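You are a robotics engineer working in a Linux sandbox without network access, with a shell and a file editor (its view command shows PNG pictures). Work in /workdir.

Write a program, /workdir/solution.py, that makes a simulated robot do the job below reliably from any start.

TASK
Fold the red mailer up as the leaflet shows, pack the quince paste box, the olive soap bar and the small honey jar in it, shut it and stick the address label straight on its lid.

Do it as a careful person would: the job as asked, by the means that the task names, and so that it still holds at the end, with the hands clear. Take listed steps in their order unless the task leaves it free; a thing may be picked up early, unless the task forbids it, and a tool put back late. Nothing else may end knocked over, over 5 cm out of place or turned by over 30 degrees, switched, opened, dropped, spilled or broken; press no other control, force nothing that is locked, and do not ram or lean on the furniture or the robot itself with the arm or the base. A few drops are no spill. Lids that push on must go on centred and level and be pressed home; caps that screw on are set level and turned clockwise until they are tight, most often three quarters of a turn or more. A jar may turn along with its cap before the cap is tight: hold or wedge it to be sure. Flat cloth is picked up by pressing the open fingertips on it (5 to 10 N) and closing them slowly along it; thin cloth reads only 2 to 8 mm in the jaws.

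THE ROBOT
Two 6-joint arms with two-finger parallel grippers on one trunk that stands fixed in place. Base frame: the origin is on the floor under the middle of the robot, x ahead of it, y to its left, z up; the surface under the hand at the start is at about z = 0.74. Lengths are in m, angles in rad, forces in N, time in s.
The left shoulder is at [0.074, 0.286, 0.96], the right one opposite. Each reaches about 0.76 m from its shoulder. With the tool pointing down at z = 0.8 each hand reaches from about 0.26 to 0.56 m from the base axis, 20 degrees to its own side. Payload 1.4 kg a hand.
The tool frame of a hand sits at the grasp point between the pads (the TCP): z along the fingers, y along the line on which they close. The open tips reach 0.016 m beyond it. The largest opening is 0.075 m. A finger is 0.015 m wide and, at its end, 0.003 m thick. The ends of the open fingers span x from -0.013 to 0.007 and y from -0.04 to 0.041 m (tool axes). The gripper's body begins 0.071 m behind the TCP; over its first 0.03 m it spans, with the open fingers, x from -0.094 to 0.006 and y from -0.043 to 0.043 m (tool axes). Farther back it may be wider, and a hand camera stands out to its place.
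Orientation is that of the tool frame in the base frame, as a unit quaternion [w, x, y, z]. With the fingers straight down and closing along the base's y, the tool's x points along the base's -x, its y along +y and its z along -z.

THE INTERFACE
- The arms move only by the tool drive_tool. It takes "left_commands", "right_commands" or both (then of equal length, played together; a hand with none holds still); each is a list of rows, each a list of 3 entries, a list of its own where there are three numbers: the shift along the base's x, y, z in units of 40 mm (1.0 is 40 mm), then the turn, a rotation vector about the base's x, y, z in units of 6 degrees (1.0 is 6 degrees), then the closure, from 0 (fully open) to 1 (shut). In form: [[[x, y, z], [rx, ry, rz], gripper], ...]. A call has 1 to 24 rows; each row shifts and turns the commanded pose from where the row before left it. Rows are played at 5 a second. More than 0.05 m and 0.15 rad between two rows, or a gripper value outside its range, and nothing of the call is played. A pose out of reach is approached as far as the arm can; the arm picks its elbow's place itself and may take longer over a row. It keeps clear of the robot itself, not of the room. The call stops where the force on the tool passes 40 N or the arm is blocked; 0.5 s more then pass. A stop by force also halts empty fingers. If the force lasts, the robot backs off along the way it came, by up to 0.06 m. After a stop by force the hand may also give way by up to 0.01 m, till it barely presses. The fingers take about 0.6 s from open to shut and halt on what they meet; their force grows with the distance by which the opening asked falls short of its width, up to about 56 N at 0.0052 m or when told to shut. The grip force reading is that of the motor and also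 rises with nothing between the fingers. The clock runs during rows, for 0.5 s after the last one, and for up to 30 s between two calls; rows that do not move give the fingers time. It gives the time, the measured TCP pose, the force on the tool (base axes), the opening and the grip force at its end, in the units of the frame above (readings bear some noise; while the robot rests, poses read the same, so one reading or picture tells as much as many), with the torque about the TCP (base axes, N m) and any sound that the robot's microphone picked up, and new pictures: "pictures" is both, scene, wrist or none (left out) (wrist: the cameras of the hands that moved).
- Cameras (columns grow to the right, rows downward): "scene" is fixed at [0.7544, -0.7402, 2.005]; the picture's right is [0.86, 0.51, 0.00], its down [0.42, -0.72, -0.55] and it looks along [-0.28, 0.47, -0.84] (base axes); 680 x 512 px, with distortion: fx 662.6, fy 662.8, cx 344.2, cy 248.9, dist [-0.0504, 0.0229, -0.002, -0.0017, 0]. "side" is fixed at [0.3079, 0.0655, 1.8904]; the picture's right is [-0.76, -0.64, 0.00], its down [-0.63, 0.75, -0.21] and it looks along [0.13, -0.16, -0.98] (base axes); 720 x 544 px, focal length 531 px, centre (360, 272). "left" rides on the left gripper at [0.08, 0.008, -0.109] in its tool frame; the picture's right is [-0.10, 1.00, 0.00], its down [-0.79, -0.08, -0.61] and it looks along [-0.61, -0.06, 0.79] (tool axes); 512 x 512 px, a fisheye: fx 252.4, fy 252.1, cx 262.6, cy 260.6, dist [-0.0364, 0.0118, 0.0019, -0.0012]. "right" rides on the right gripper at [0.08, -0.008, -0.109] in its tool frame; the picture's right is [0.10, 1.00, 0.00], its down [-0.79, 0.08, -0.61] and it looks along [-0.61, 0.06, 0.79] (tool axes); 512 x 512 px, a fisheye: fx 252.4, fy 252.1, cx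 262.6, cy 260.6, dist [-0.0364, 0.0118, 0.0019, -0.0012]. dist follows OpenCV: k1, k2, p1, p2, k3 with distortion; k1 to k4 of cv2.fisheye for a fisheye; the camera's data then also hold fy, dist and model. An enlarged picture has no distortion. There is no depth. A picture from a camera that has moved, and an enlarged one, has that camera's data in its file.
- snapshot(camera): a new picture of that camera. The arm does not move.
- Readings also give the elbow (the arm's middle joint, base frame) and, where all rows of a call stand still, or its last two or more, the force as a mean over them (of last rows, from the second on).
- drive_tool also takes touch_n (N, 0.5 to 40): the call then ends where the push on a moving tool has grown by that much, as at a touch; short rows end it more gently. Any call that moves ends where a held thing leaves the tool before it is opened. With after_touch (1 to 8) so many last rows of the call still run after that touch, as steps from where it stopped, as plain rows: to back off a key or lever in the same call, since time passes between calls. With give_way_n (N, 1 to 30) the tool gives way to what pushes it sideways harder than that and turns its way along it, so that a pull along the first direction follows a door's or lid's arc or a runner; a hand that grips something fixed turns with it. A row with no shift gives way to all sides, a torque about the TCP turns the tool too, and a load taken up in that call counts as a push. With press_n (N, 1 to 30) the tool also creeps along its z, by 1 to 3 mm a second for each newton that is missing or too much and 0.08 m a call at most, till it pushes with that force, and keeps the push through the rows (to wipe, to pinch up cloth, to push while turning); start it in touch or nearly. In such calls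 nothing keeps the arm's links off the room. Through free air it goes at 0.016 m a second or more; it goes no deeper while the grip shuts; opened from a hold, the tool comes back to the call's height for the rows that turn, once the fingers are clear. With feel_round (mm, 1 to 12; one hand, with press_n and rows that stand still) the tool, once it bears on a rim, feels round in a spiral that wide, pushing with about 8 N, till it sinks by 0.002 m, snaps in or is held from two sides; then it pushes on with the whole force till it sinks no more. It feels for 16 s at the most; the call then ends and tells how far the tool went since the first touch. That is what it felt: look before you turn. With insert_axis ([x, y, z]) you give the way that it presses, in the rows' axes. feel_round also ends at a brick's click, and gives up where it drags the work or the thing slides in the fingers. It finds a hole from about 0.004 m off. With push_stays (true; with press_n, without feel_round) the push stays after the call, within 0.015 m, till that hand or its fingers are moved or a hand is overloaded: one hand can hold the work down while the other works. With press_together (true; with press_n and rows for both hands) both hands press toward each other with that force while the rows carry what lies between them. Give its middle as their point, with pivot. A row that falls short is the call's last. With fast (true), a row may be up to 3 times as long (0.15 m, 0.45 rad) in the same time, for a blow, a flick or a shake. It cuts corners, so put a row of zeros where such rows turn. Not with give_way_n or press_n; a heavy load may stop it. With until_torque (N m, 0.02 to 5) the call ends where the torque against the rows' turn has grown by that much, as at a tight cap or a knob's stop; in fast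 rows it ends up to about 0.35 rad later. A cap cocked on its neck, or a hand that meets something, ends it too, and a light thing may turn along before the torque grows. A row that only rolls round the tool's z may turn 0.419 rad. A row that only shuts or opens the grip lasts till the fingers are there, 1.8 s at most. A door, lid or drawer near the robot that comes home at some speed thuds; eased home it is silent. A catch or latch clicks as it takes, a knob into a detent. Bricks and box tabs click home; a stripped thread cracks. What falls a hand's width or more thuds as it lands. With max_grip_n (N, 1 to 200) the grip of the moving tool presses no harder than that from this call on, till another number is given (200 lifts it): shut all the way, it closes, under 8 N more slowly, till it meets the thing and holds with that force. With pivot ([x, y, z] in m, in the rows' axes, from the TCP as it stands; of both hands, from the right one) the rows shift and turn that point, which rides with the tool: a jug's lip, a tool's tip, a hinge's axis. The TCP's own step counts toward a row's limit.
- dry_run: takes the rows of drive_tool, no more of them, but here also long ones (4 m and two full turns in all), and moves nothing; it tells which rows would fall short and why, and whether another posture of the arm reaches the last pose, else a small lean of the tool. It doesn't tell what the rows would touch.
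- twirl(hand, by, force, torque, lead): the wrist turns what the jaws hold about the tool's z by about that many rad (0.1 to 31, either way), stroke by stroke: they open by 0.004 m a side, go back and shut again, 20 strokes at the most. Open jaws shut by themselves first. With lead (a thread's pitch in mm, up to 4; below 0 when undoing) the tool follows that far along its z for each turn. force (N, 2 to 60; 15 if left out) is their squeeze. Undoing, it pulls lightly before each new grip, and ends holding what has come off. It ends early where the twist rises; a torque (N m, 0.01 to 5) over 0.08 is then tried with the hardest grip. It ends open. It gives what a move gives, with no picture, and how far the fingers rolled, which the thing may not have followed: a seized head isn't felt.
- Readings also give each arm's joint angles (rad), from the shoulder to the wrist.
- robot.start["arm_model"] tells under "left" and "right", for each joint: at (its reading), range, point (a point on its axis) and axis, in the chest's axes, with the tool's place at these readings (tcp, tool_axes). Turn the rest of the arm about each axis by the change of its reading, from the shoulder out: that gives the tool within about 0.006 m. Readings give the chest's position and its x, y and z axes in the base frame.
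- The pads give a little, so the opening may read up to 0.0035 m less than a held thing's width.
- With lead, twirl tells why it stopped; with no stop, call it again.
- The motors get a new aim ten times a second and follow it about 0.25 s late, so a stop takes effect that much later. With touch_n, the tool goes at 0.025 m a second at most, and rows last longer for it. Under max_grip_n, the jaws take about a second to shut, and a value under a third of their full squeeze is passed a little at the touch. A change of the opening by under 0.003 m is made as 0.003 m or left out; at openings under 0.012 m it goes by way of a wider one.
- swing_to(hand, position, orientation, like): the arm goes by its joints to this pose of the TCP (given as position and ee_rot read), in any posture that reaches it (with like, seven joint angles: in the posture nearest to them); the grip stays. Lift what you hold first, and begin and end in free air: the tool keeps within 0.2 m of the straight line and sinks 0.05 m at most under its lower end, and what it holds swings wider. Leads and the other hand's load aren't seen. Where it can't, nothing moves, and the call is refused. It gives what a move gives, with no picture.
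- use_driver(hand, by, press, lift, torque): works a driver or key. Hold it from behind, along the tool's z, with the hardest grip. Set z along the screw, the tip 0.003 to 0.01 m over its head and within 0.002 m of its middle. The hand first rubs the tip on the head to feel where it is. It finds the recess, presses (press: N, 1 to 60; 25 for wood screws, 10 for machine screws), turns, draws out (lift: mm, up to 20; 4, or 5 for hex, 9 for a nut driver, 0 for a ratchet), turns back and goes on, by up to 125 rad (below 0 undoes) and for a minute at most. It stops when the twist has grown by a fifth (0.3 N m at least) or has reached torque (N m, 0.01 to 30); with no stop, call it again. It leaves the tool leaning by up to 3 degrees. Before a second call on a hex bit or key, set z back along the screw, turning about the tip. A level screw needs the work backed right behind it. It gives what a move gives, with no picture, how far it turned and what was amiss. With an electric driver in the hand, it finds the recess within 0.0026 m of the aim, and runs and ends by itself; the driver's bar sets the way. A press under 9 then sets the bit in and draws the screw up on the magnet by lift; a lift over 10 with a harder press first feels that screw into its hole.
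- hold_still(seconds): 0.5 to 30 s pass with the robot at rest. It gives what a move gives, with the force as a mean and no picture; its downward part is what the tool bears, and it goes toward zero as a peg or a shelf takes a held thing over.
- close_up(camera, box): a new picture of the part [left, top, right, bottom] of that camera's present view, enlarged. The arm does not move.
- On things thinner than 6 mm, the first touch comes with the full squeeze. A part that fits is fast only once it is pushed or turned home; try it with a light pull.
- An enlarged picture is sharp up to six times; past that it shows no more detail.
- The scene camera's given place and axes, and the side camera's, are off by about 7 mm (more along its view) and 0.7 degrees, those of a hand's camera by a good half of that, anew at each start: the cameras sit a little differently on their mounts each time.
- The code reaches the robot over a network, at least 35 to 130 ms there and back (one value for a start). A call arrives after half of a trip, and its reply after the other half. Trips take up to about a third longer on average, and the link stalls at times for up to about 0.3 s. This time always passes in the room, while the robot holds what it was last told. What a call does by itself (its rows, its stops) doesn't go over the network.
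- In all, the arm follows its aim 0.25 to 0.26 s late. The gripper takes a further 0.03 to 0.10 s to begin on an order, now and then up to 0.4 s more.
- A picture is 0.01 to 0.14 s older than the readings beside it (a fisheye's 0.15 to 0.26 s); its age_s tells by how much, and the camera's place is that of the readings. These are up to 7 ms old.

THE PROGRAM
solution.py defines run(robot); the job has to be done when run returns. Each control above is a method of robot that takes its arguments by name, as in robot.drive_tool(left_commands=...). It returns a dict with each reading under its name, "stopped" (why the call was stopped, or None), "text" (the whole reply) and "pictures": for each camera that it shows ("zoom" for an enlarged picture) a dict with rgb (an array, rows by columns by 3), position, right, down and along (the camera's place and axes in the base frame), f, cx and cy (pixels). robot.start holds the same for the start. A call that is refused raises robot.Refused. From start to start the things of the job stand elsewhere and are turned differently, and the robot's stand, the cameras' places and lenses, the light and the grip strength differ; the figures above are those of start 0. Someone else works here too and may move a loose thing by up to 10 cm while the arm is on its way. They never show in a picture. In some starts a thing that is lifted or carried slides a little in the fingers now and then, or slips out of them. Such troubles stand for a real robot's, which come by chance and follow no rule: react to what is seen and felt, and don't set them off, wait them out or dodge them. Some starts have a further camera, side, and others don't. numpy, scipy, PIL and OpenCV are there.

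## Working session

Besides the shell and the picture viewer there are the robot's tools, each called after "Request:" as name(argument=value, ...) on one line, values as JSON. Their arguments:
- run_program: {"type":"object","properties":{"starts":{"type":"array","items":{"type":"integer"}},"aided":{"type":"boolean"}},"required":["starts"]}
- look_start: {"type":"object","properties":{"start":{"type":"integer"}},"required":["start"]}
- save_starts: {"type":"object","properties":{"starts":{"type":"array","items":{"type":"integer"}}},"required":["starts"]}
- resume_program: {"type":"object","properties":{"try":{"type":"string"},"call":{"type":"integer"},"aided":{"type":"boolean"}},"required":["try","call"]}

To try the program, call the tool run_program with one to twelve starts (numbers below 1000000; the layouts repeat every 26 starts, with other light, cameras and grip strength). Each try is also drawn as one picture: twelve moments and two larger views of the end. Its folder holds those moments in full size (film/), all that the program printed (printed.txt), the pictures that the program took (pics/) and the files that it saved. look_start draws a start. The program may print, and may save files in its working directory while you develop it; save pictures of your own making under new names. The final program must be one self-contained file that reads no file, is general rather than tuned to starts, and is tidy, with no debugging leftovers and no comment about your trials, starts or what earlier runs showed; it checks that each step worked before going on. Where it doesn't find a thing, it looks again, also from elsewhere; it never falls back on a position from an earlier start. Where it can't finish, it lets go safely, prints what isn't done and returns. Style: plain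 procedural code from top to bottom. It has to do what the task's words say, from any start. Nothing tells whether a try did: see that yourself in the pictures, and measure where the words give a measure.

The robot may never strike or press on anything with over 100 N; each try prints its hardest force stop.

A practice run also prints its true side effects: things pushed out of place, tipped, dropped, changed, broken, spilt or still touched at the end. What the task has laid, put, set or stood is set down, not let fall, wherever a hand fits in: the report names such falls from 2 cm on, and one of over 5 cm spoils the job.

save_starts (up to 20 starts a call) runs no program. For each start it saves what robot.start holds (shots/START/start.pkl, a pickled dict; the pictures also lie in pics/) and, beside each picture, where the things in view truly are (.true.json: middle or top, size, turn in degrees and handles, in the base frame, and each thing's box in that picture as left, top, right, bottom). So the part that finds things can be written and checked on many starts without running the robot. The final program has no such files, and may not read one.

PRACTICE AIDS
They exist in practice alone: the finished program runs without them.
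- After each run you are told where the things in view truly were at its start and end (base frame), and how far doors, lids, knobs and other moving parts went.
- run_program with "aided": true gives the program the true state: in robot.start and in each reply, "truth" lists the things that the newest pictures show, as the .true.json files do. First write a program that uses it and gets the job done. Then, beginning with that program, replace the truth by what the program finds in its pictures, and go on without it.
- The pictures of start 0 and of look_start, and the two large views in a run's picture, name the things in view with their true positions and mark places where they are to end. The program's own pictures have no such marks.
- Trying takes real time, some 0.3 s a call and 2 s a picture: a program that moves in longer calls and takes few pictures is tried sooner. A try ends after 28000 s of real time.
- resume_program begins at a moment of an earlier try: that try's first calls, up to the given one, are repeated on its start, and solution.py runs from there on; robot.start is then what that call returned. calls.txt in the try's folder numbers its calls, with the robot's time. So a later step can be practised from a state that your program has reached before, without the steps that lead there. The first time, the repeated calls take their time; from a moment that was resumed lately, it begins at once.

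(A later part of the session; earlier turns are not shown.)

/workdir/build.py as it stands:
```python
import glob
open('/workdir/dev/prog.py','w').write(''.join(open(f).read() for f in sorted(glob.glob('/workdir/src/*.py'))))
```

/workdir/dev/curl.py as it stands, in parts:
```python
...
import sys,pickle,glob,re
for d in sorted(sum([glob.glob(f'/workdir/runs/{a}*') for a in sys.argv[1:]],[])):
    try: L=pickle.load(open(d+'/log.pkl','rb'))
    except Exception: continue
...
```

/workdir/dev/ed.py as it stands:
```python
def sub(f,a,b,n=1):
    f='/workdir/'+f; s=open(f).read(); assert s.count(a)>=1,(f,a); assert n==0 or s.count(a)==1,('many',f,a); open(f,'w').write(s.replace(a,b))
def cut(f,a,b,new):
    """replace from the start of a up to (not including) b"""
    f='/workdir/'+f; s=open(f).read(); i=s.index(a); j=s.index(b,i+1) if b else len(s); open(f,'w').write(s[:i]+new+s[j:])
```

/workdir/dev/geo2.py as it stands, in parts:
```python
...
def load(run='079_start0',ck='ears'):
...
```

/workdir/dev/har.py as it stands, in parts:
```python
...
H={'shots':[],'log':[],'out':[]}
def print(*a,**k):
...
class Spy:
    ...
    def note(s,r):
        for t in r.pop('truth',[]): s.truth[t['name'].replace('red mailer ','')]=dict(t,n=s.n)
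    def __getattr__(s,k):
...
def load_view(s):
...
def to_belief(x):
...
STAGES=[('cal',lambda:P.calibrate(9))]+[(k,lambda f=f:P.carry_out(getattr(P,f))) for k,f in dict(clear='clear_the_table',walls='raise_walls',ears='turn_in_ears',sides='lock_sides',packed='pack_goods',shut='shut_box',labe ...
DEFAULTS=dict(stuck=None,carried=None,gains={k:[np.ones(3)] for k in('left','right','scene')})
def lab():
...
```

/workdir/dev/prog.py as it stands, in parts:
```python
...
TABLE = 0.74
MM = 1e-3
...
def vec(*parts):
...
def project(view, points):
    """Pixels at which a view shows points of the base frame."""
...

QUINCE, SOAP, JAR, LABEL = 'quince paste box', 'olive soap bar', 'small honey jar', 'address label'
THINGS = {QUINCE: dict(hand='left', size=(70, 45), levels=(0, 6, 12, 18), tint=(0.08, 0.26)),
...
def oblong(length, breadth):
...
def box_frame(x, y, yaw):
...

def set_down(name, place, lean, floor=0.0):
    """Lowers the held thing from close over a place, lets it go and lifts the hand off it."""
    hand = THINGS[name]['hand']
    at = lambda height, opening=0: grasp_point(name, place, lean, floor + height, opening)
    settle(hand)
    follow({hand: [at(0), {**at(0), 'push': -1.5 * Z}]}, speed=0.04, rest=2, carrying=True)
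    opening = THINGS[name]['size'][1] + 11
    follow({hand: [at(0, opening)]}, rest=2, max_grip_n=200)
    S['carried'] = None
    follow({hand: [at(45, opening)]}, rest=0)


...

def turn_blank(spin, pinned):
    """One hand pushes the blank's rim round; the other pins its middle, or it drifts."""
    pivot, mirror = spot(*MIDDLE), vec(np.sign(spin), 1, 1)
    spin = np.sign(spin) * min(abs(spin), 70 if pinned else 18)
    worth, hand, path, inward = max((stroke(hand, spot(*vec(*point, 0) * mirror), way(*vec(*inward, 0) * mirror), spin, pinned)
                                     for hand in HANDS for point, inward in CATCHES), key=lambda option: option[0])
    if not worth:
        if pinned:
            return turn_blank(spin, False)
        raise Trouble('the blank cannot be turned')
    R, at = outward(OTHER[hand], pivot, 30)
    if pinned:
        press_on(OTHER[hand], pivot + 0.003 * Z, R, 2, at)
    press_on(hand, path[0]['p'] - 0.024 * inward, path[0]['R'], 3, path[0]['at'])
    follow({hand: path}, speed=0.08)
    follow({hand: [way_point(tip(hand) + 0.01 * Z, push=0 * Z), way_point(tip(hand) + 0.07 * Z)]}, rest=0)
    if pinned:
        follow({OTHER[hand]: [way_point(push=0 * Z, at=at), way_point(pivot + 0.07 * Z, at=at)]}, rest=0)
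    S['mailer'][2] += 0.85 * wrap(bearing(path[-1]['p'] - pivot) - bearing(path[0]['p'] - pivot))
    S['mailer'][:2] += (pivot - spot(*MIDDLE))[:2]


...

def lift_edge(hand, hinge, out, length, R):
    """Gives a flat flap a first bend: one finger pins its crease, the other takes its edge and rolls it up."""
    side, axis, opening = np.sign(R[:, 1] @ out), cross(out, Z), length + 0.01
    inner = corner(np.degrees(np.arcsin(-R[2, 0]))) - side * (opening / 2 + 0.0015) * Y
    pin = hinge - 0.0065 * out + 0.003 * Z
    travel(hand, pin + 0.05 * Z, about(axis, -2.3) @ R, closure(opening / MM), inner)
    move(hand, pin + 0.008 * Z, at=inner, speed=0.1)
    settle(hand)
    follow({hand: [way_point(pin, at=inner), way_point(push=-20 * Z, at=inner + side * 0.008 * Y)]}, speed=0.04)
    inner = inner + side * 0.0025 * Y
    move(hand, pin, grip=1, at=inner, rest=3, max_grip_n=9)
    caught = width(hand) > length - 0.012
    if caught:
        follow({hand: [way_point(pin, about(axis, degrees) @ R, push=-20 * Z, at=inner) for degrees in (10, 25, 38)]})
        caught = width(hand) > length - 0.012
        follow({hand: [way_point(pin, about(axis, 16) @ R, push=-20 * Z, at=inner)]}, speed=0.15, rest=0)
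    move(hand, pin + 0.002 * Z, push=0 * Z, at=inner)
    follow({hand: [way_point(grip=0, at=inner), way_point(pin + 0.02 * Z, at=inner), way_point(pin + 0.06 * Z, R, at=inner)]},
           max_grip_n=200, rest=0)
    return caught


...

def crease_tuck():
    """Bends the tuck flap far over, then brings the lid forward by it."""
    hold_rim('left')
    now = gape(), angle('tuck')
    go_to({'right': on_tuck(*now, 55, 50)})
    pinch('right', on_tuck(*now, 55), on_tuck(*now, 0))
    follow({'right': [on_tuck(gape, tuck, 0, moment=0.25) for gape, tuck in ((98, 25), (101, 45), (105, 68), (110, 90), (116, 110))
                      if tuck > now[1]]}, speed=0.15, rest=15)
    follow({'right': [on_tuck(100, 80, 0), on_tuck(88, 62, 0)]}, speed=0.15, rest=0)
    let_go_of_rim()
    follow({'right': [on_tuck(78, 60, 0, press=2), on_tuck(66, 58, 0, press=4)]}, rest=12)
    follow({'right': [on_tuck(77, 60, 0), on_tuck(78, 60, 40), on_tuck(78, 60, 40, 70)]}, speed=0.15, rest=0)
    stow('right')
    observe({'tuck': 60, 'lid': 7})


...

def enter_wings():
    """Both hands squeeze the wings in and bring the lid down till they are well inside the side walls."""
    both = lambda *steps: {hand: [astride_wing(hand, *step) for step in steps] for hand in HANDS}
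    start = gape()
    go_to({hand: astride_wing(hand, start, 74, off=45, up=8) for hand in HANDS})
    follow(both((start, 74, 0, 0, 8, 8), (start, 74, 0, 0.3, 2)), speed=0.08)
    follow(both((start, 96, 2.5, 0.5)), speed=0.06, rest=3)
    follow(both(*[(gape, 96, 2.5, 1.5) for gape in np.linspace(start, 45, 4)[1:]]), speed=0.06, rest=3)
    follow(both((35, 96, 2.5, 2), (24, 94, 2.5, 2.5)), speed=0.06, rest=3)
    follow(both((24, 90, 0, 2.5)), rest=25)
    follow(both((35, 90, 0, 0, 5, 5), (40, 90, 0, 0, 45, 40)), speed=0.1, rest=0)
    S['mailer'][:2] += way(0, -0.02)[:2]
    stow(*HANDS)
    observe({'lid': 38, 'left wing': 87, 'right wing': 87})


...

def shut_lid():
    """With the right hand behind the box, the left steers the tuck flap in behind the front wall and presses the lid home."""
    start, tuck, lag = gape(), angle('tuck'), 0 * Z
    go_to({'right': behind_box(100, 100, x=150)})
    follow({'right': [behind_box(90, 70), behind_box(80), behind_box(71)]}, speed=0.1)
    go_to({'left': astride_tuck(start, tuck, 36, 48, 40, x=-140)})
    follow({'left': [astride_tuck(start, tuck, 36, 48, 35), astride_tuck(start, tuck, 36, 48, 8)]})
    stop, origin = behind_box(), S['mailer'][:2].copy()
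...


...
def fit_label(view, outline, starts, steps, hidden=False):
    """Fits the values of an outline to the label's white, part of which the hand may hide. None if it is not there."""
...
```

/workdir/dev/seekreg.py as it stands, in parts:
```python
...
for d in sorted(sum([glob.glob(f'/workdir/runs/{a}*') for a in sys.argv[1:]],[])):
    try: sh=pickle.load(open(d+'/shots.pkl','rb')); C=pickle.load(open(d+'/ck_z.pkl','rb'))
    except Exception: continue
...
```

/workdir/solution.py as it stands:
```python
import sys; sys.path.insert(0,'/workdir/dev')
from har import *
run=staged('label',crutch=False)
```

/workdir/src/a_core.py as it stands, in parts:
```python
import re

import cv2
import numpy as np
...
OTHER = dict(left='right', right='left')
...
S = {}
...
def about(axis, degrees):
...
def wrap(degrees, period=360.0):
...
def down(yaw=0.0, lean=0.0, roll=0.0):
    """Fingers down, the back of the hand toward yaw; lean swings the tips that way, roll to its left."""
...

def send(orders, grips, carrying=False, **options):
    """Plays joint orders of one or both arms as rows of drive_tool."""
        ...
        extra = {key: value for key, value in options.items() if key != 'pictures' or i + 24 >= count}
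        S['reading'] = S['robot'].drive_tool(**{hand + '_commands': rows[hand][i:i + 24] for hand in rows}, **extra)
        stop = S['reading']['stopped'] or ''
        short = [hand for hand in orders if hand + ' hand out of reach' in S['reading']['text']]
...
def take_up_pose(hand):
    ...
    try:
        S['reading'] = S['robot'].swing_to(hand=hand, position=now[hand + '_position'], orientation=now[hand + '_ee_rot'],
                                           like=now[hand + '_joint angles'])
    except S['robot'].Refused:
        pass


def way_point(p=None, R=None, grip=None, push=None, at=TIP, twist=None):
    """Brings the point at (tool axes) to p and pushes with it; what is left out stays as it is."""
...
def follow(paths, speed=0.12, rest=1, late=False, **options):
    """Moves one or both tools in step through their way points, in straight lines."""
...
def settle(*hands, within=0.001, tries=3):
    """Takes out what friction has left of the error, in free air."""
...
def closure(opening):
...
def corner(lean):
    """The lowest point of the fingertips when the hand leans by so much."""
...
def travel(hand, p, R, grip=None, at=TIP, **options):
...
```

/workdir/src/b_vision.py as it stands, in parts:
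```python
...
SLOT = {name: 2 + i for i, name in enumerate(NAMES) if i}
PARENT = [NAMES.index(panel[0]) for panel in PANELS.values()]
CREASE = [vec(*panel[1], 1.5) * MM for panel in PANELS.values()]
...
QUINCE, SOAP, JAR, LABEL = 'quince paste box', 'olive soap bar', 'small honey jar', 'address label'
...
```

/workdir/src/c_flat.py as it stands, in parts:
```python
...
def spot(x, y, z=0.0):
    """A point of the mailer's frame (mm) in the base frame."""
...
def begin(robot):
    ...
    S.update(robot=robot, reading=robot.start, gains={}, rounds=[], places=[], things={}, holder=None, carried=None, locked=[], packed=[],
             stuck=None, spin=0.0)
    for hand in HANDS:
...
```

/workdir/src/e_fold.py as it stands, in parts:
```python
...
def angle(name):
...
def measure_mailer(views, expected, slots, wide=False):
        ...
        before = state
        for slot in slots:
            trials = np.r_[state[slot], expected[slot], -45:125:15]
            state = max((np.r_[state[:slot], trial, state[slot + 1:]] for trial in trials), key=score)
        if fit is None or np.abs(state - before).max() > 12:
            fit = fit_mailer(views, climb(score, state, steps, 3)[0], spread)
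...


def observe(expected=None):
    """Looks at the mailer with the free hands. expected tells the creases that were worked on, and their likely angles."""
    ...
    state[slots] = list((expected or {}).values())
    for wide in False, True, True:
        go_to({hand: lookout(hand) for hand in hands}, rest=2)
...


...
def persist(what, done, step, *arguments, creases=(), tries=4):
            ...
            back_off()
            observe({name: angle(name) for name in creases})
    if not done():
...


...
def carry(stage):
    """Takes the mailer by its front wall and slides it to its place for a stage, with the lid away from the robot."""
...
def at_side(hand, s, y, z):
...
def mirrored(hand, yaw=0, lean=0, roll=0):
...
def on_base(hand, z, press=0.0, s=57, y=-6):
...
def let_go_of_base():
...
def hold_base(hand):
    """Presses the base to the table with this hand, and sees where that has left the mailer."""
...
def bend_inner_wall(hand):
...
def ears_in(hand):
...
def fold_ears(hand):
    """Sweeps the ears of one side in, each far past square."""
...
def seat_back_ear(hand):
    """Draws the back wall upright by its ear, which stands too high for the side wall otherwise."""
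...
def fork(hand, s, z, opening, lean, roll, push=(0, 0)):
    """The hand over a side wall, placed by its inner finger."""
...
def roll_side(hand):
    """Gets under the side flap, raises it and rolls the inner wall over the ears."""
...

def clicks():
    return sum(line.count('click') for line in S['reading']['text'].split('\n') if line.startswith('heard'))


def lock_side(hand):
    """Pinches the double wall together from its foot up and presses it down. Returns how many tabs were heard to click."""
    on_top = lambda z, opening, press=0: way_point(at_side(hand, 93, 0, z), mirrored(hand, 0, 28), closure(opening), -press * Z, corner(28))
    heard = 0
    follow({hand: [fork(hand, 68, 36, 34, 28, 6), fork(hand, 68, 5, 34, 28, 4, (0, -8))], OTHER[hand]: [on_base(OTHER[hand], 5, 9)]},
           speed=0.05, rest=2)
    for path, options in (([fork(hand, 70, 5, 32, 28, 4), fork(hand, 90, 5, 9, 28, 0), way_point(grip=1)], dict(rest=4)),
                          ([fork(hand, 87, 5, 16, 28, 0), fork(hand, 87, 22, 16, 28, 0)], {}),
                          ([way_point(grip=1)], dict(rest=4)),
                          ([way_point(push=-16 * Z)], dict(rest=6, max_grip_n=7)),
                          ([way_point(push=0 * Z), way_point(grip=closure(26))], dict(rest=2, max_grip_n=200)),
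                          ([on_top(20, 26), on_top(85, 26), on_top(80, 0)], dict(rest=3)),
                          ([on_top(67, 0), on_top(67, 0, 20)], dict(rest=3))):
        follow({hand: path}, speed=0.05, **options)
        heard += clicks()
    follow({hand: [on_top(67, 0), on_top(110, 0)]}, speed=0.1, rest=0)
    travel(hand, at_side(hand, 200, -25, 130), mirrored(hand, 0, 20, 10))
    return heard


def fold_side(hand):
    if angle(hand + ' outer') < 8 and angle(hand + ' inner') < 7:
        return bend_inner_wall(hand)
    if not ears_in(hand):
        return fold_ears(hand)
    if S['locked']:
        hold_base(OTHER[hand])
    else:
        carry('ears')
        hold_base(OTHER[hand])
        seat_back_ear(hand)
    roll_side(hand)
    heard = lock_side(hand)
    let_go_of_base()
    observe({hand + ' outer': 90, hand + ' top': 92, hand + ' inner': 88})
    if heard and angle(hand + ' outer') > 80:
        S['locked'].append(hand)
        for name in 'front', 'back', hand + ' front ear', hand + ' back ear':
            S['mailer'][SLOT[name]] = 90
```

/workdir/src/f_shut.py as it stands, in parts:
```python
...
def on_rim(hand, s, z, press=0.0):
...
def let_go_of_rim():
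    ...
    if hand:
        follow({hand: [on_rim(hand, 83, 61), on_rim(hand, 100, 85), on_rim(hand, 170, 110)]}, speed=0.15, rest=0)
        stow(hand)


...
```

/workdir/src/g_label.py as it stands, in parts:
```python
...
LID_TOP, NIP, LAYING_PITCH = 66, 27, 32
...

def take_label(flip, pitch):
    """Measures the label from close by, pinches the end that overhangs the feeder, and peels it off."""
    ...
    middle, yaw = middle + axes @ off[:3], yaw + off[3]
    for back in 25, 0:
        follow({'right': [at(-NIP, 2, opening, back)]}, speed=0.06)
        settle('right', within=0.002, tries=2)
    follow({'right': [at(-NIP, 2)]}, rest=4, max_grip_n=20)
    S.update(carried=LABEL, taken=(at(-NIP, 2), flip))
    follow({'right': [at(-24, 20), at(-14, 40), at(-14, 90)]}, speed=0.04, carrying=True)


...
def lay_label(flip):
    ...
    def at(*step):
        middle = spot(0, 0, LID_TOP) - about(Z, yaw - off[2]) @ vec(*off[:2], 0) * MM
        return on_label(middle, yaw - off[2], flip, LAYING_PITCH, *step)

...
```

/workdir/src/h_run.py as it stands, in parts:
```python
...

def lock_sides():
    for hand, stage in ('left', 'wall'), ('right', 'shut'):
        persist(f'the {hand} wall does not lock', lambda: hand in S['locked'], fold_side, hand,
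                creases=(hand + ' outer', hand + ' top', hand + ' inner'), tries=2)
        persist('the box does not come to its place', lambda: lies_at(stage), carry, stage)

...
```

```bash
cd /workdir; for d in runs/090_*; do echo -n "${d#*start}: "; grep -h 'offset\|took' $d/out.txt | sed 's/ label.*//; s/^[0-9]* //; s/offset //; s/  */ /g' | paste -sd' '; done
```

```text
1: [ 0.9 2.1 -6.2 0.4] took (-1, 30) 0.0003 [ 7.2 -0.5 -1.4] [ 5.5 0. -0.5]
10: [-0.9 0.8 -1.9 -0.2] took (1, 30) 0.0005 [ 6.5 -5.5 -0.5] [ 6. -4.2 -0.9]
11: 
14: [-0.9 1.7 -5.6 0. ] took (-1, 30) 0.0003 [12.2 -0.8 0.2] [9.5 1.5 0.6] [9.5 0.5 0.5]
15: [-1.7 3. -4.7 0.4] took (-1, 40) 0.0005 [ 4.5 1. -0.9] [ 5.5 1. -0.9]
3: [-0.8 0.4 -4.7 0. ] took (-1, 65) 0.0003 [ 5.8 0.8 -1.8] [12. -0.2 -0.6] [11.2 -2. -1.5]
5: [-2.2 3. -7.2 -0.4] took (-1, 30) 0.0 None [-0.4 2.6 -7.8 0.6] took (-1, 30) 0.0002 [ 7.2 0.8 -0.6] [12.2 1. -0.4] [13. 1.5 0.1]
6: [ 0.2 1.7 -3.8 0. ] took (-1, 30) 0.0003 [ 1.5 -1.8 -0.9]
7: [ 0. 1.7 -5.9 0.2] took (1, 30) 0.0005 [ 2.5 -5. -1.6] [ 8.8 -6.2 -2.2] [ 5. -5. -2.2]
8: [-0.4 2.4 -6.6 -0.2] took (1, 35) 0.0003 [ 2.8 -2. -0.8] [ 1.8 0. -0.9]
```

```bash
cd /workdir; grep -A9 'ck sides' runs/090_start1/out.txt | cut -c1-120; for d in runs/090_*; do echo -n "${d#*start}: "; awk '/ck sides/,/ck packed/' $d/out.txt | grep found | awk '{printf "%s ", substr($3,1,2)}'; echo -n " | clear: "; awk '/ck cal/,/ck clear/' $d/out.txt | grep found | awk '{printf "%s ", substr($3,1,2)}'; echo; done; grep -A14 'ck ears' runs/090_start5/out.txt | cut -c1-140
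```

```text
== ck sides call 482 t=938.4 real=1573
484 found quince [409.5 412.6 -12.8] e(3 0 0.2)
  !! call 493 pick_up:1050 row 3 (left hand): the held thing left the tool; the commanded p 
499 found quince [414.9 417.  -13.5] e(3 0 -0.5)
520 pack n468 0.84 e(-1 -0 -0.3) LO+4 RT+6 [404 25 -94] 
527 found olive  [545.3 505.8 -21.8] e(3 -0 -0.8)
529 found olive  [544.1 505.9 -21.8] e(2 -0 -0.8)
549 found olive  [547.  480.9   0. ] e(4 1 -0.0)
572 pack n467 0.84 e(-0 0 -0.8) RT+6 RI-6 [398 24 -94] 
579 found small  [ 564.9 -360.     0. ] e(-7 -1 0.0)
1: qu qu ol ol ol sm  | clear: qu ol sm ad sm 
10: qu ol sm  | clear: qu ol sm ad qu ol 
11:  | clear: qu ol sm ad qu ol sm sm 
14: qu ol ol sm  | clear: qu ol sm ad qu ol 
15: qu qu ol sm  | clear: qu ol sm ad ol 
3: qu ol sm sm sm  | clear: qu ol sm ad ol 
5: qu ol sm  | clear: qu ol sm ad qu ol 
6: qu ol sm sm  | clear: qu ol sm ad qu ol 
7: qu ol sm  | clear: qu ol sm ad qu ol 
8: qu ol sm sm sm  | clear: qu ol sm ad qu ol 
== ck ears call 365 t=700.5 real=1170
382 fold_side/carry n580 0.95 e(-0 -0 -0.7)  [476 33 -90] F=87 lb=85
391 fold_side/hold_base n262 0.95 e(0 -1 -0.3)  [476 33 -90] 
425 fold_side n487 0.88 e(1 0 -0.1) lf+6 lb-5 LT+23 LI-21 [478 30 -91] lf=90 lb=90 LO=90 LT=69 LI=109
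441 fold_side/carry n551 0.90 e(1 0 -0.4) lf+5 lb-5 LT+22 LI-21 [472 36 -91] 
449 fold_side/hold_base n217 0.85 e(1 -0 -0.1) LI-21 [472 36 -91] F=90 B=90
  ~~ call 476 lock_side:1614 heard: click, click
483 fold_side n561 0.90 e(0 0 -0.4) lf+5 [475 32 -92] LT=93 LI=86
492 fold_side/hold_base n255 0.94 e(-1 0 -0.5) lid-4 [475 32 -92] B=88
  ~~ call 508 lock_side:1614 heard: click, click
520 fold_side n526 0.86 e(1 0 -0.1)  [476 33 -92] RT=91
536 carry n499 0.86 e(1 1 -0.8)  [417 21 -91] 
== ck sides call 537 t=1034.7 real=1721
539 found quince [474.6 419.4  -0.8] e(2 1 -0.2)
561 pack n478 0.87 e(1 0 -0.2)  [413 26 -94] 
```

```bash
cd /workdir; cat > dev/moved.py <<'E'
"""moved.py RUNPREFIX: jumps of things between pictures"""
import sys,pickle,glob,numpy as np
for d in sorted(sum([glob.glob(f'/workdir/runs/{a}*') for a in sys.argv[1:]],[])):
    try: sh=pickle.load(open(d+'/shots.pkl','rb')); L=pickle.load(open(d+'/log.pkl','rb'))
    except Exception: continue
    out=[]
    for name in 'quince paste box','olive soap bar','small honey jar','label feeder','red mailer':
        last=None
        for s in sh:
            t=s['truth'].get(name)
            if not t or t['n']!=s['n']: continue
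            if last and np.linalg.norm(np.subtract(t['centre'],last['centre']))>(.004 if name!='red mailer' else .012):
                tags={l[1].split(':')[0] for l in L if last['n']<l[0]<=s['n']}
                own={'set_down','slide','shove','enter_wings','shut_lid','carry','crease_tuck'}|({'lift_edge','turn_blank'} if name=='red mailer' else set())
                if not tags&own: out.append(f"{name[:6]} {last['n']}-{s['n']} {(np.subtract(t['centre'],last['centre'])*1000).round().astype(int).tolist()} {sorted(tags-{'stow','observe','look_at'})[:3]}")
            last=t
    print(d[-11:],'; '.join(out))
E
python3 dev/moved.py 090 089; awk '/ck sides/,/ck packed/' runs/090_start8/out.txt | grep 'found small'; awk '/ck sides/,/ck packed/' runs/090_start3/out.txt | grep 'found small'
```

```text
/089_start1 
089_start11 red ma 418-435 [-40, 126, 0] ['press_on', 'raise_front_wall', 'withdraw']; red ma 436-449 [-3, 59, 1] ['press_on', 'raise_front_wall', 'withdraw']; red ma 450-463 [1, 24, 0] ['raise_front_wall', 'withdraw']
089_start14 
/089_start3 
/089_start4 quince 597-602 [1, -17, 0] ['let_go_of_rim']; olive  597-602 [-1, -18, 0] ['let_go_of_rim']; small  597-602 [-2, -21, 0] ['let_go_of_rim']; red ma 597-602 [0, -17, 0] ['let_go_of_rim']
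/089_start6 red ma 218-235 [-50, 105, 25] ['press_on', 'raise_front_wall', 'withdraw']; red ma 250-263 [-4, 14, -21] ['press_on', 'raise_front_wall', 'withdraw']
/090_start1 quince 486-499 [5, 4, 0] ['pick_up']; quince 620-625 [-4, -5, 0] ['let_go_of_rim']; olive  620-625 [-2, -5, 0] ['let_go_of_rim']; small  620-625 [-1, -4, 0] ['let_go_of_rim']
090_start10 quince 662-667 [5, -15, 0] ['let_go_of_rim']; olive  662-667 [2, -14, 0] ['let_go_of_rim']; olive  673-683 [-4, 1, 0] ['crease_wing', 'pinch']; small  662-667 [2, -19, 0] ['let_go_of_rim']; small  673-683 [-4, -1, 0] ['crease_wing', 'pinch']; red ma 662-667 [4, -15, -1] ['let_go_of_rim']
090_start11 
090_start14 quince 552-560 [2, -15, 0] ['let_go_of_rim']; olive  552-560 [0, -16, 0] ['let_go_of_rim']; small  552-560 [-1, -18, 0] ['let_go_of_rim']; red ma 552-560 [-1, -14, -1] ['let_go_of_rim']
090_start15 quince 513-515 [57, 1, 0] ['pick_up']; quince 618-623 [-2, -4, 0] ['let_go_of_rim']; olive  618-623 [-1, -5, 0] ['let_go_of_rim']; small  618-623 [-2, -4, 0] ['let_go_of_rim']
/090_start3 quince 616-621 [-1, -4, 0] ['let_go_of_rim']; olive  616-621 [0, -5, 0] ['let_go_of_rim']; olive  627-637 [-4, 1, 0] ['crease_wing', 'pinch']; small  616-621 [-1, -4, 0] ['let_go_of_rim']; small  627-637 [-4, -1, 0] ['crease_wing', 'pinch']
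/090_start5 quince 637-642 [-2, -4, 0] ['let_go_of_rim']; olive  637-642 [-1, -4, 0] ['let_go_of_rim']; small  637-642 [-2, -4, 0] ['let_go_of_rim']
/090_start6 quince 591-601 [-4, 1, 0] ['crease_wing', 'pinch']; quince 601-606 [-3, -4, 0] ['let_go_of_rim']; olive  601-606 [-2, -5, 0] ['let_go_of_rim']; olive  612-622 [-4, 1, 0] ['crease_wing', 'pinch']; small  554-556 [-66, 37, 0] ['pick_up']; small  601-606 [-2, -4, 0] ['let_go_of_rim']; small  612-622 [-4, -1, 0] ['crease_wing', 'pinch']
/090_start7 quince 614-619 [7, -23, 0] ['let_go_of_rim']; olive  614-619 [0, -21, 0] ['let_go_of_rim']; small  614-619 [1, -27, 0] ['let_go_of_rim']; red ma 614-619 [2, -20, -1] ['let_go_of_rim']
/090_start8 quince 650-660 [-5, -6, 0] ['crease_wing', 'pinch']; quince 660-668 [-1, -19, 0] ['let_go_of_rim']; olive  650-660 [-2, -7, 0] ['crease_wing', 'pinch']; olive  660-668 [-3, -19, 0] ['let_go_of_rim']; small  650-660 [-2, -5, 0] ['crease_wing', 'pinch']; small  660-668 [-2, -22, 0] ['let_go_of_rim']; red ma 660-668 [-2, -19, 0] ['let_go_of_rim']
597 found small  [ 268.4 -482.7    0. ] e(-5 2 -0.0)
599 found small  [ 268.  -481.2    0. ] e(-5 4 -0.0)
620 found small  [ 369.9 -322.6    0. ] e(-0 -2 -0.0)
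553 found small  [ 233.  -278.4    0. ] e(2 -1 -0.0)
555 found small  [ 232.8 -279.5    0. ] e(2 -3 -0.0)
575 found small  [ 358.1 -539.     0. ] e(3 -2 0.0)
```

```bash
cd /workdir; python3 dev/curl.py 090 | sed 's/ [67][0-9]:[0-9]*\/[0-9]*//g' | cut -c1-160; python3 dev/lg.py 090_start5 392 420 LO,LT,LI,F,B,lf,lb,box | cut -c1-120
```

```text
090:1 366 L | 4/23 15/37 43/39 65/39 84/38 99/42 99/60 | 98/62 71/109 78/101 78/102 79/101 79/100 94/86 93/86
090:1 402 R | 5/23 12/35 34/39 65/40 84/38 99/42 99/60 | 98/62 70/110
090:1 439 R | 0/109 69/109 68/82 76/88 | 78/89 76/104 76/103 77/103 80/100 80/99 86/94
090:10 479 L | 4/21 17/35 47/36 72/35 90/32 99/40 99/58 | 98/61 72/108 79/100 79/101 80/101 79/100 80/100 92/88 91/88
090:10 514 R | 4/20 17/34 44/34 66/35 87/33 100/40 99/60 | 98/62 73/107 80/100 81/99 90/89
090:11 527 L | 4/23 17/38 42/40 64/41 90/36 99/43 99/60 | 98/62
090:11 582 L | |
090:14 349 L | 5/23 14/36 41/39 70/39 90/36 99/44 99/61 | 98/63 72/108 79/100 80/100 80/99 93/88 92/87
090:14 405 R | 5/19 19/32 51/30 74/31 94/29 99/40 99/60 | 98/63 71/109 80/100 80/99 94/86 93/86
090:15 419 L | 4/22 19/38 42/40 68/41 86/40 99/42 99/61 | 98/62 72/108 79/100 79/101 80/101 80/100 80/99 90/89
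090:15 472 R | 5/22 14/35 48/37 74/37 92/30 99/39 99/60 | 98/62 71/109 80/100 80/99 95/86 94/86
090:3 409 L | 4/22 15/37 41/39 68/39 87/38 99/44 99/61 | 98/61 73/107 78/101 79/102 79/101 79/100 93/88 92/87
090:3 445 R | 5/22 15/37 40/42 69/40 85/37 99/42 99/60 | 98/62 74/106 80/99 81/100 81/98 90/90
090:5 399 L | 5/21 22/33 57/30 67/33 91/32 99/41 99/60 | 98/60 70/110 69/109 70/110 71/109 69/109 70/109 69/109
090:5 457 L | 52:52/101 52:52/0 52:52/64 82:52/64 58/71 69/79 76/89 | 76/86 71/109 76/103 77/103 77/102 94/86 93/86
090:5 494 R | 5/19 18/31 50/31 76/30 96/27 100/41 99/60 | 98/63 78/103 80/99 81/100 81/98 91/88
090:6 405 L | 4/22 15/36 46/37 65/38 83/37 99/39 99/60 | 98/61 75/105 79/100 80/100 80/99 90/89
090:6 441 R | 5/23 14/36 38/40 62/40 82/39 99/40 99/60 | 98/63 76/104 80/99 81/100 81/98 90/90
090:7 425 L | 6/22 26/34 51/35 74/35 95/32 99/44 99/60 | 98/60 72/108 80/100 81/100 81/98 92/88 92/87
090:7 468 R | 4/22 15/37 44/40 67/38 85/38 99/41 99/60 | 98/61 75/105 80/99 81/100 81/98 94/86
090:8 454 L | 4/22 16/37 40/39 70/39 91/36 99/43 99/60 | 98/62 72/108 79/100 80/100 80/99 95/86 94/86
090:8 493 R | 5/22 14/35 43/37 71/37 85/35 99/39 99/61 | 98/62 71/109 78/101 79/101 80/100 80/99 89/91
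392 stow r(61 -5 4)e(2 -4 -3)w0 F=87 B=82 lf=94 box=476 33 -90
393 seat_back_ l(-95 7 94)e(-3 -4 -6)w44 lb=85
394 seat_back_ l(-92 29 38)e(0 -2 -1)w44 LT=-1
395 seat_back_ l(-94 31 37)e(-2 0 -2)w3 lb=88
396 seat_back_ l(-92 22 26)e(-0 -2 -2)w4 B=92 lb=91
397 seat_back_ l(-95 15 18)e(-3 -9 -10)w45 lb=86 LI=11
398 seat_back_ l(-90 18 107)e(1 8 6)w45 
399 roll_side l(-252 9 49)e(-2 3 -2)w0 
400 roll_side l(-240 5 11)e(1 -1 -2)w0 
401 roll_side l(-223 11 7)e(-4 5 1)w0 
402 roll_side l(-124 7 95)e(4 2 3)w0 lb=88 LO=68 LT=6 LI=24
403 roll_side l(-142 7 71)e(2 2 -0)w52 B=90 LO=70 LT=5 LI=21
404 roll_side l(-105 -4 71)e(7 -6 -3)w46 lb=90 LO=90
405 roll_side l(-94 -2 66)e(2 -10 -6)w46 lb=91 LT=22 LI=33
406 roll_side l(-88 4 57)e(1 -8 -11)w46 lb=90 LT=57 LI=30 box=476 32 -90
407 roll_side l(-83 6 57)e(1 -6 -9)w43 LT=67 LI=33
408 roll_side l(-81 3 48)e(2 -7 -8)w36 LT=91 LI=32
409 roll_side l(-81 4 42)e(6 -8 -3)w30 lf=93 LT=99 LI=41
410 roll_side l(-86 5 38)e(10 -6 5)w20 lf=92 LI=60 box=477 32 -90
411 lock_side l(-83 -4 5)e(0 -6 -1)w34 r(60 -3 6)e(1 -3 -3)w0 lf=90 LO=89 LT=98
412 lock_side l(-93 -4 8)e(2 -3 0)w8 LO=90 LT=70 LI=110 box=479 30 -91
413 lock_side l(-94 1 25)e(2 1 -1)w16 LT=69 LI=109
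414 lock_side r(59 -4 7)e(2 -2 -2)w0 LT=70 LI=110
415 lock_side l(-95 -2 21)e(0 -3 -5)w9 LT=71 LI=109 box=478 30 -91
416 lock_side l(-94 4 27)e(2 3 1)w26 LT=69
417 lock_side l(-93 7 82)e(0 3 -1)w0 
418 lock_side l(-95 -0 67)e(-1 -4 -3)w0 LT=70
419 lock_side l(-91 9 117)e(2 5 3)w0 LT=69
420 lock_side l(-206 -24 129)e(-4 5 -2)w0 
```

```bash
cd /workdir; cat > /tmp/e4.py <<'E'
import sys; sys.path.insert(0,'/workdir/dev')
from ed import *
# clicks
sub('src/a_core.py',"""        S['reading'] = S['robot'].drive_tool(**{hand + '_commands': rows[hand][i:i + 24] for hand in rows}, **extra)
""","""        take_note(S['robot'].drive_tool(**{hand + '_commands': rows[hand][i:i + 24] for hand in rows}, **extra))
""")
sub('src/a_core.py',"""        S['reading'] = S['robot'].swing_to(hand=hand, position=now[hand + '_position'], orientation=now[hand + '_ee_rot'],
                                           like=now[hand + '_joint angles'])
""","""        take_note(S['robot'].swing_to(hand=hand, position=now[hand + '_position'], orientation=now[hand + '_ee_rot'],
                                      like=now[hand + '_joint angles']))
""")
sub('src/a_core.py',"""def send(orders,""",'''def take_note(reply):
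    S['reading'] = reply
    S['clicks'] += sum(line.count('click') for line in reply['text'].split('\\n') if line.startswith('heard'))


def send(orders,''')
sub('src/c_flat.py',"stuck=None, spin=0.0)","stuck=None, spin=0.0, clicks=0, label_tries=0)")
sub('dev/har.py',"DEFAULTS=dict(","DEFAULTS=dict(clicks=0,label_tries=0,")
cut('src/e_fold.py','def clicks():',None,'''def lock_side(hand):
    """Pinches the double wall together from its foot up and presses it down. A step that a jolt stops is done again."""
    on_top = lambda z, opening, press=0: way_point(at_side(hand, 93, 0, z), mirrored(hand, 0, 28), closure(opening), -press * Z, corner(28))
    foot = [fork(hand, 68, z, 34, 28, 4, (0, -press)) for z, press in ((36, 0), (17, 0), (10, 0), (5, 0), (5, 3), (5, 8))]
    for path, options in ((foot, dict(rest=2)),
                          ([fork(hand, 70, 5, 32, 28, 4), fork(hand, 90, 5, 9, 28, 0), way_point(grip=1)], dict(rest=4)),
                          ([fork(hand, 87, 5, 16, 28, 0), fork(hand, 87, 22, 16, 28, 0)], {}),
                          ([way_point(grip=1)], dict(rest=4)),
                          ([way_point(push=-16 * Z)], dict(rest=6, max_grip_n=7)),
                          ([way_point(push=0 * Z), way_point(grip=closure(26))], dict(rest=2, max_grip_n=200)),
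                          ([on_top(20, 26), on_top(85, 26), on_top(80, 0)], dict(rest=3)),
                          ([on_top(67, 0), on_top(67, 0, 20)], dict(rest=3))):
        paths = {hand: path, OTHER[hand]: [on_base(OTHER[hand], 5, 9)]}
        try:
            follow(paths, speed=0.05, **options)
        except Balked:
            follow(paths, speed=0.03, **options)
    follow({hand: [on_top(67, 0), on_top(110, 0)]}, speed=0.1, rest=0)
    travel(hand, at_side(hand, 200, -25, 130), mirrored(hand, 0, 20, 10))


def locked(hand):
    """Whether the wall's tabs were heard to click, and the wall is seen to stand."""
    if hand not in S['locked'] and S['clicks'] and angle(hand + ' outer') > 80:
        S['locked'].append(hand)
        S['clicks'] = 0
        for name in 'front', 'back', hand + ' front ear', hand + ' back ear':
            S['mailer'][SLOT[name]] = 90
    return hand in S['locked']


def fold_side(hand):
    outer = angle(hand + ' outer')
    if outer < 8 and angle(hand + ' top') + angle(hand + ' inner') < 7:
        return bend_inner_wall(hand)
    if outer < 20 and not ears_in(hand):
        return fold_ears(hand)
    if not S['locked']:
        carry('ears')
    hold_base(OTHER[hand])
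    if not S['locked'] and outer < 8:
        seat_back_ear(hand)
    S['clicks'] = 0
    roll_side(hand)
    lock_side(hand)
    let_go_of_base()
    observe({hand + ' outer': 90, hand + ' top': 92, hand + ' inner': 88})
''')
sub('src/h_run.py',"lambda: hand in S['locked'], fold_side, hand,","lambda: locked(hand), fold_side, hand,")
sub('src/h_run.py',"hand + ' inner'), tries=2)","hand + ' inner'), tries=5)")
sub('src/h_run.py',"def lock_sides():\n","def lock_sides():\n    S['clicks'] = 0\n")
# joint search after an upset
sub('src/e_fold.py','''        for slot in slots:
            trials = np.r_[state[slot], expected[slot], -45:125:15]
            state = max((np.r_[state[:slot], trial, state[slot + 1:]] for trial in trials), key=score)
''','''        for group in [[slot] for slot in slots] + [pair for pair in CHAINS if wide and set(pair) <= set(slots)]:
            trials = np.array(list(product(*(np.r_[state[slot], expected[slot], -45:125:15] for slot in group))))
            states = np.tile(state, (len(trials), 1))
            states[:, group] = trials
            state = max(states, key=score)
''')
sub('src/a_core.py',"import re\n","import re\nfrom itertools import product\n")
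sub('src/b_vision.py',"PARENT = [","CHAINS = [[SLOT[a], SLOT[b]] for a, b in (('back', 'lid'), ('lid', 'tuck'), ('left outer', 'left inner'), ('right outer', 'right inner'))]\nPARENT = [")
sub('src/e_fold.py',"def observe(expected=None):","def observe(expected=None, upset=False):")
sub('src/e_fold.py',"    for wide in False, True, True:","    for wide in upset, True, True:")
sub('src/e_fold.py',"            observe({name: angle(name) for name in creases})","            observe({name: angle(name) for name in creases}, upset=True)")
# rim
sub('src/f_shut.py',"[on_rim(hand, 83, 61), on_rim(hand, 100, 85), on_rim(hand, 170, 110)]}, speed=0.15","[on_rim(hand, 82, 61), on_rim(hand, 82, 75), on_rim(hand, 86, 95), on_rim(hand, 170, 110)]}, speed=0.1")
# label
sub('src/f_shut.py' if 'def take_label' in open('/workdir/src/f_shut.py').read() else 'src/g_label.py','''    for back in 25, 0:
        follow({'right': [at(-NIP, 2, opening, back)]}, speed=0.06)
        settle('right', within=0.002, tries=2)
    follow({'right': [at(-NIP, 2)]}, rest=4, max_grip_n=20)
    S.update(carried=LABEL, taken=(at(-NIP, 2), flip))
    follow({'right': [at(-24, 20), at(-14, 40), at(-14, 90)]}, speed=0.04, carrying=True)
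''','''    nip = NIP - 3 - 2 * min(S['label_tries'], 3)
    for back in 25, 0:
        follow({'right': [at(-nip, 2, opening, back)]}, speed=0.06)
        settle('right', within=0.002, tries=2)
    follow({'right': [at(-nip, 2)]}, rest=4, max_grip_n=20)
    S.update(carried=LABEL, taken=(at(-nip, 2), flip), label_tries=S['label_tries'] + 1)
    follow({'right': [at(3 - nip, 20), at(13 - nip, 40), at(13 - nip, 90)]}, speed=0.04, carrying=True)
''')
sub('src/g_label.py',"middle = spot(0, 0, LID_TOP) - about","middle = spot(0, 4, LID_TOP) - about")
E
python3 /tmp/e4.py; python3 build.py; python3 -c "
import sys; sys.path.insert(0,'dev'); import har"; for d in runs/090_*; do echo -n "${d#*start}: "; awk '/ck packed/,/ck shut/' $d/out.txt | grep ' n[0-9]' | sed 's/^[0-9]* //; s/ n[0-9]* / /; s/e([^)]*)//; s/\[[^]]*\]//; s/crease_//; s/\/hold_rim/H/; s/  */ /g' | grep -v H | paste -sd';' | cut -c1-260; done
```

```text
1: wing 0.90 B=91 lw=73;wing 0.90 lid=-4 rw=72;tuck 0.87 lid=6 tk=56;enter_wings 0.88 LI=84 lid=39 lw=87 rw=87;shut_lid 0.83 lid-10 rw-4 lid=91 lw=89 rw=89
10: wing 0.89 B=91 RI=85 lid=-5 lw=73;wing 0.85 rw=73;tuck 0.86 lid=7 tk=60;enter_wings 0.89 lid=38 lw=87 rw=87;shut_lid 0.84 rw-4 lw=89 rw=89
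11: 
14: wing 0.88 B=91 lid=-5 lw=73;wing 0.89 rw=73;tuck 0.85 lid=4 tk=60;enter_wings 0.88 lid=38 lw=87 rw=87;shut_lid 0.87 rw-4 lw=89 rw=89
15: wing 0.88 lid=-6 lw=73;wing 0.87 lid-4 rw=74;tuck 0.86 lid=3 tk=62;enter_wings 0.86 lid=37 lw=87 rw=87;shut_lid 0.82 LO+4 rw-4 lw=89 rw=89
3: wing 0.88 B=91 RT=92 RI=88 lid=-5 lw=73;wing 0.91 LI=85 rw=73;tuck 0.88 lid=6 tk=60;enter_wings 0.87 lid=38 lw=87 rw=87;shut_lid 0.84 rb-5 lid-10 lid=91 lw=89 rw=89
5: wing 0.90 B=91 lid=-5 lw=73;wing 0.90 rw=73;tuck 0.84 rf-5 lid=3 tk=61;enter_wings 0.88 rf-7 lid=38 lw=87 rw=87;shut_lid 0.83 rf-7 LI=85 lw=89 rw=89
6: wing 0.85 B=90 RI=84 lw=73;wing 0.90 lid=-4 rw=72;tuck 0.85 lid=8 tk=59;enter_wings 0.88 lid=38 lw=87 rw=87;shut_lid 0.86 rw-4 lw=89 rw=89
7: wing 0.88 lid=-5 lw=73;wing 0.88 LI=85 rw=73;tuck 0.86 lid=7 tk=60;enter_wings 0.85 lid=38 lw=87 rw=87;shut_lid 0.85 LO+4 lid=91 lw=89 rw=89
8: wing 0.89 B=91 lid=-5 lw=71;wing 0.90 LO+4 lw+4 rw=74;tuck 0.84 lid=5 tk=60;enter_wings 0.85 lid=37 lw=87 rw=87;shut_lid 0.83 LO+4 lid-10 rw-4 lid=91 lw=89 rw=89
```

```bash
cd /workdir; python3 - <<'E'
import sys; sys.path.insert(0,'/workdir/dev')
from ed import *
sub('src/h_run.py',"def lock_sides():\n    S['clicks'] = 0\n","def lock_sides():\n")
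E
python3 build.py; cat > /tmp/c5.py <<'E'
import sys,pickle; sys.path.insert(0,'/workdir/dev')
from har import *
ims=[]
for k in 8,3,1,10,14,5,6,7,15:
    C=pickle.load(open(f'/workdir/runs/090_start{k}/ck_z.pkl','rb')); S.update(C); H['gauge']=C['gauge']
    s=pickle.load(open(f'/workdir/runs/090_start{k}/shots.pkl','rb'))[-1]; v=load_view(s); t=s['truth'][LABEL]; p=to_belief(vec(*t['centre'][:2],t['yaw']+90))
    outline=lambda off: spot(0,0,LID_TOP)+(oblong(85,60)@about(Z,90+off[2]).T+vec(off[0],off[1],0))*MM@about(Z,S['mailer'][2]).T
    off=fit_label(v,outline,[vec(0,0,a) for a in(0,-25,25)],vec(4,4,6),True); B,o=box_frame(*S['mailer'][:3])
    print(k,off,B.T@(vec(*p[:2],TABLE)-o)*1000,round(wrap(p[2]-S['mailer'][2]-90,180),1))
    im=s['picture']['rgb'][:,:,::-1].copy(); cv2.polylines(im,[project(v,outline(off)).astype(np.int32)],True,(0,255,0)); ims.append(im[:330,60:460])
cv2.imwrite('/tmp/m.png',np.hstack(ims[:3]))
E
python3 /tmp/c5.py | grep -v offset
```

```text
8 [ 3.5 -3.   0.2] [ 3.2 -3.   0. ] 1.5
3 [-1.2 -7.5 -0.1] [ 0.3 -6.4  0. ] -0.4
1 [ 2.8 -1.  -0.8] [3.1 0.2 0. ] 0.3
10 [-3.2 -7.2  0.1] [-3.3 -7.9  0. ] 1.4
14 [ 1.5 -6.8 -1.1] [ 0.3 -8.8  0. ] -0.4
5 [ 1.2 -6.5 -0.2] [ 0.5 -5.7  0. ] 0.3
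6 [ 0.2 -2.8  0.1] [ 1.7 -1.   0. ] 0.4
7 [-0.8 -2.   1.4] [-0.5  0.5  0. ] 1.7
15 [-1.  -2.   0.2] [-1.2 -2.7  0. ] 0.5
```

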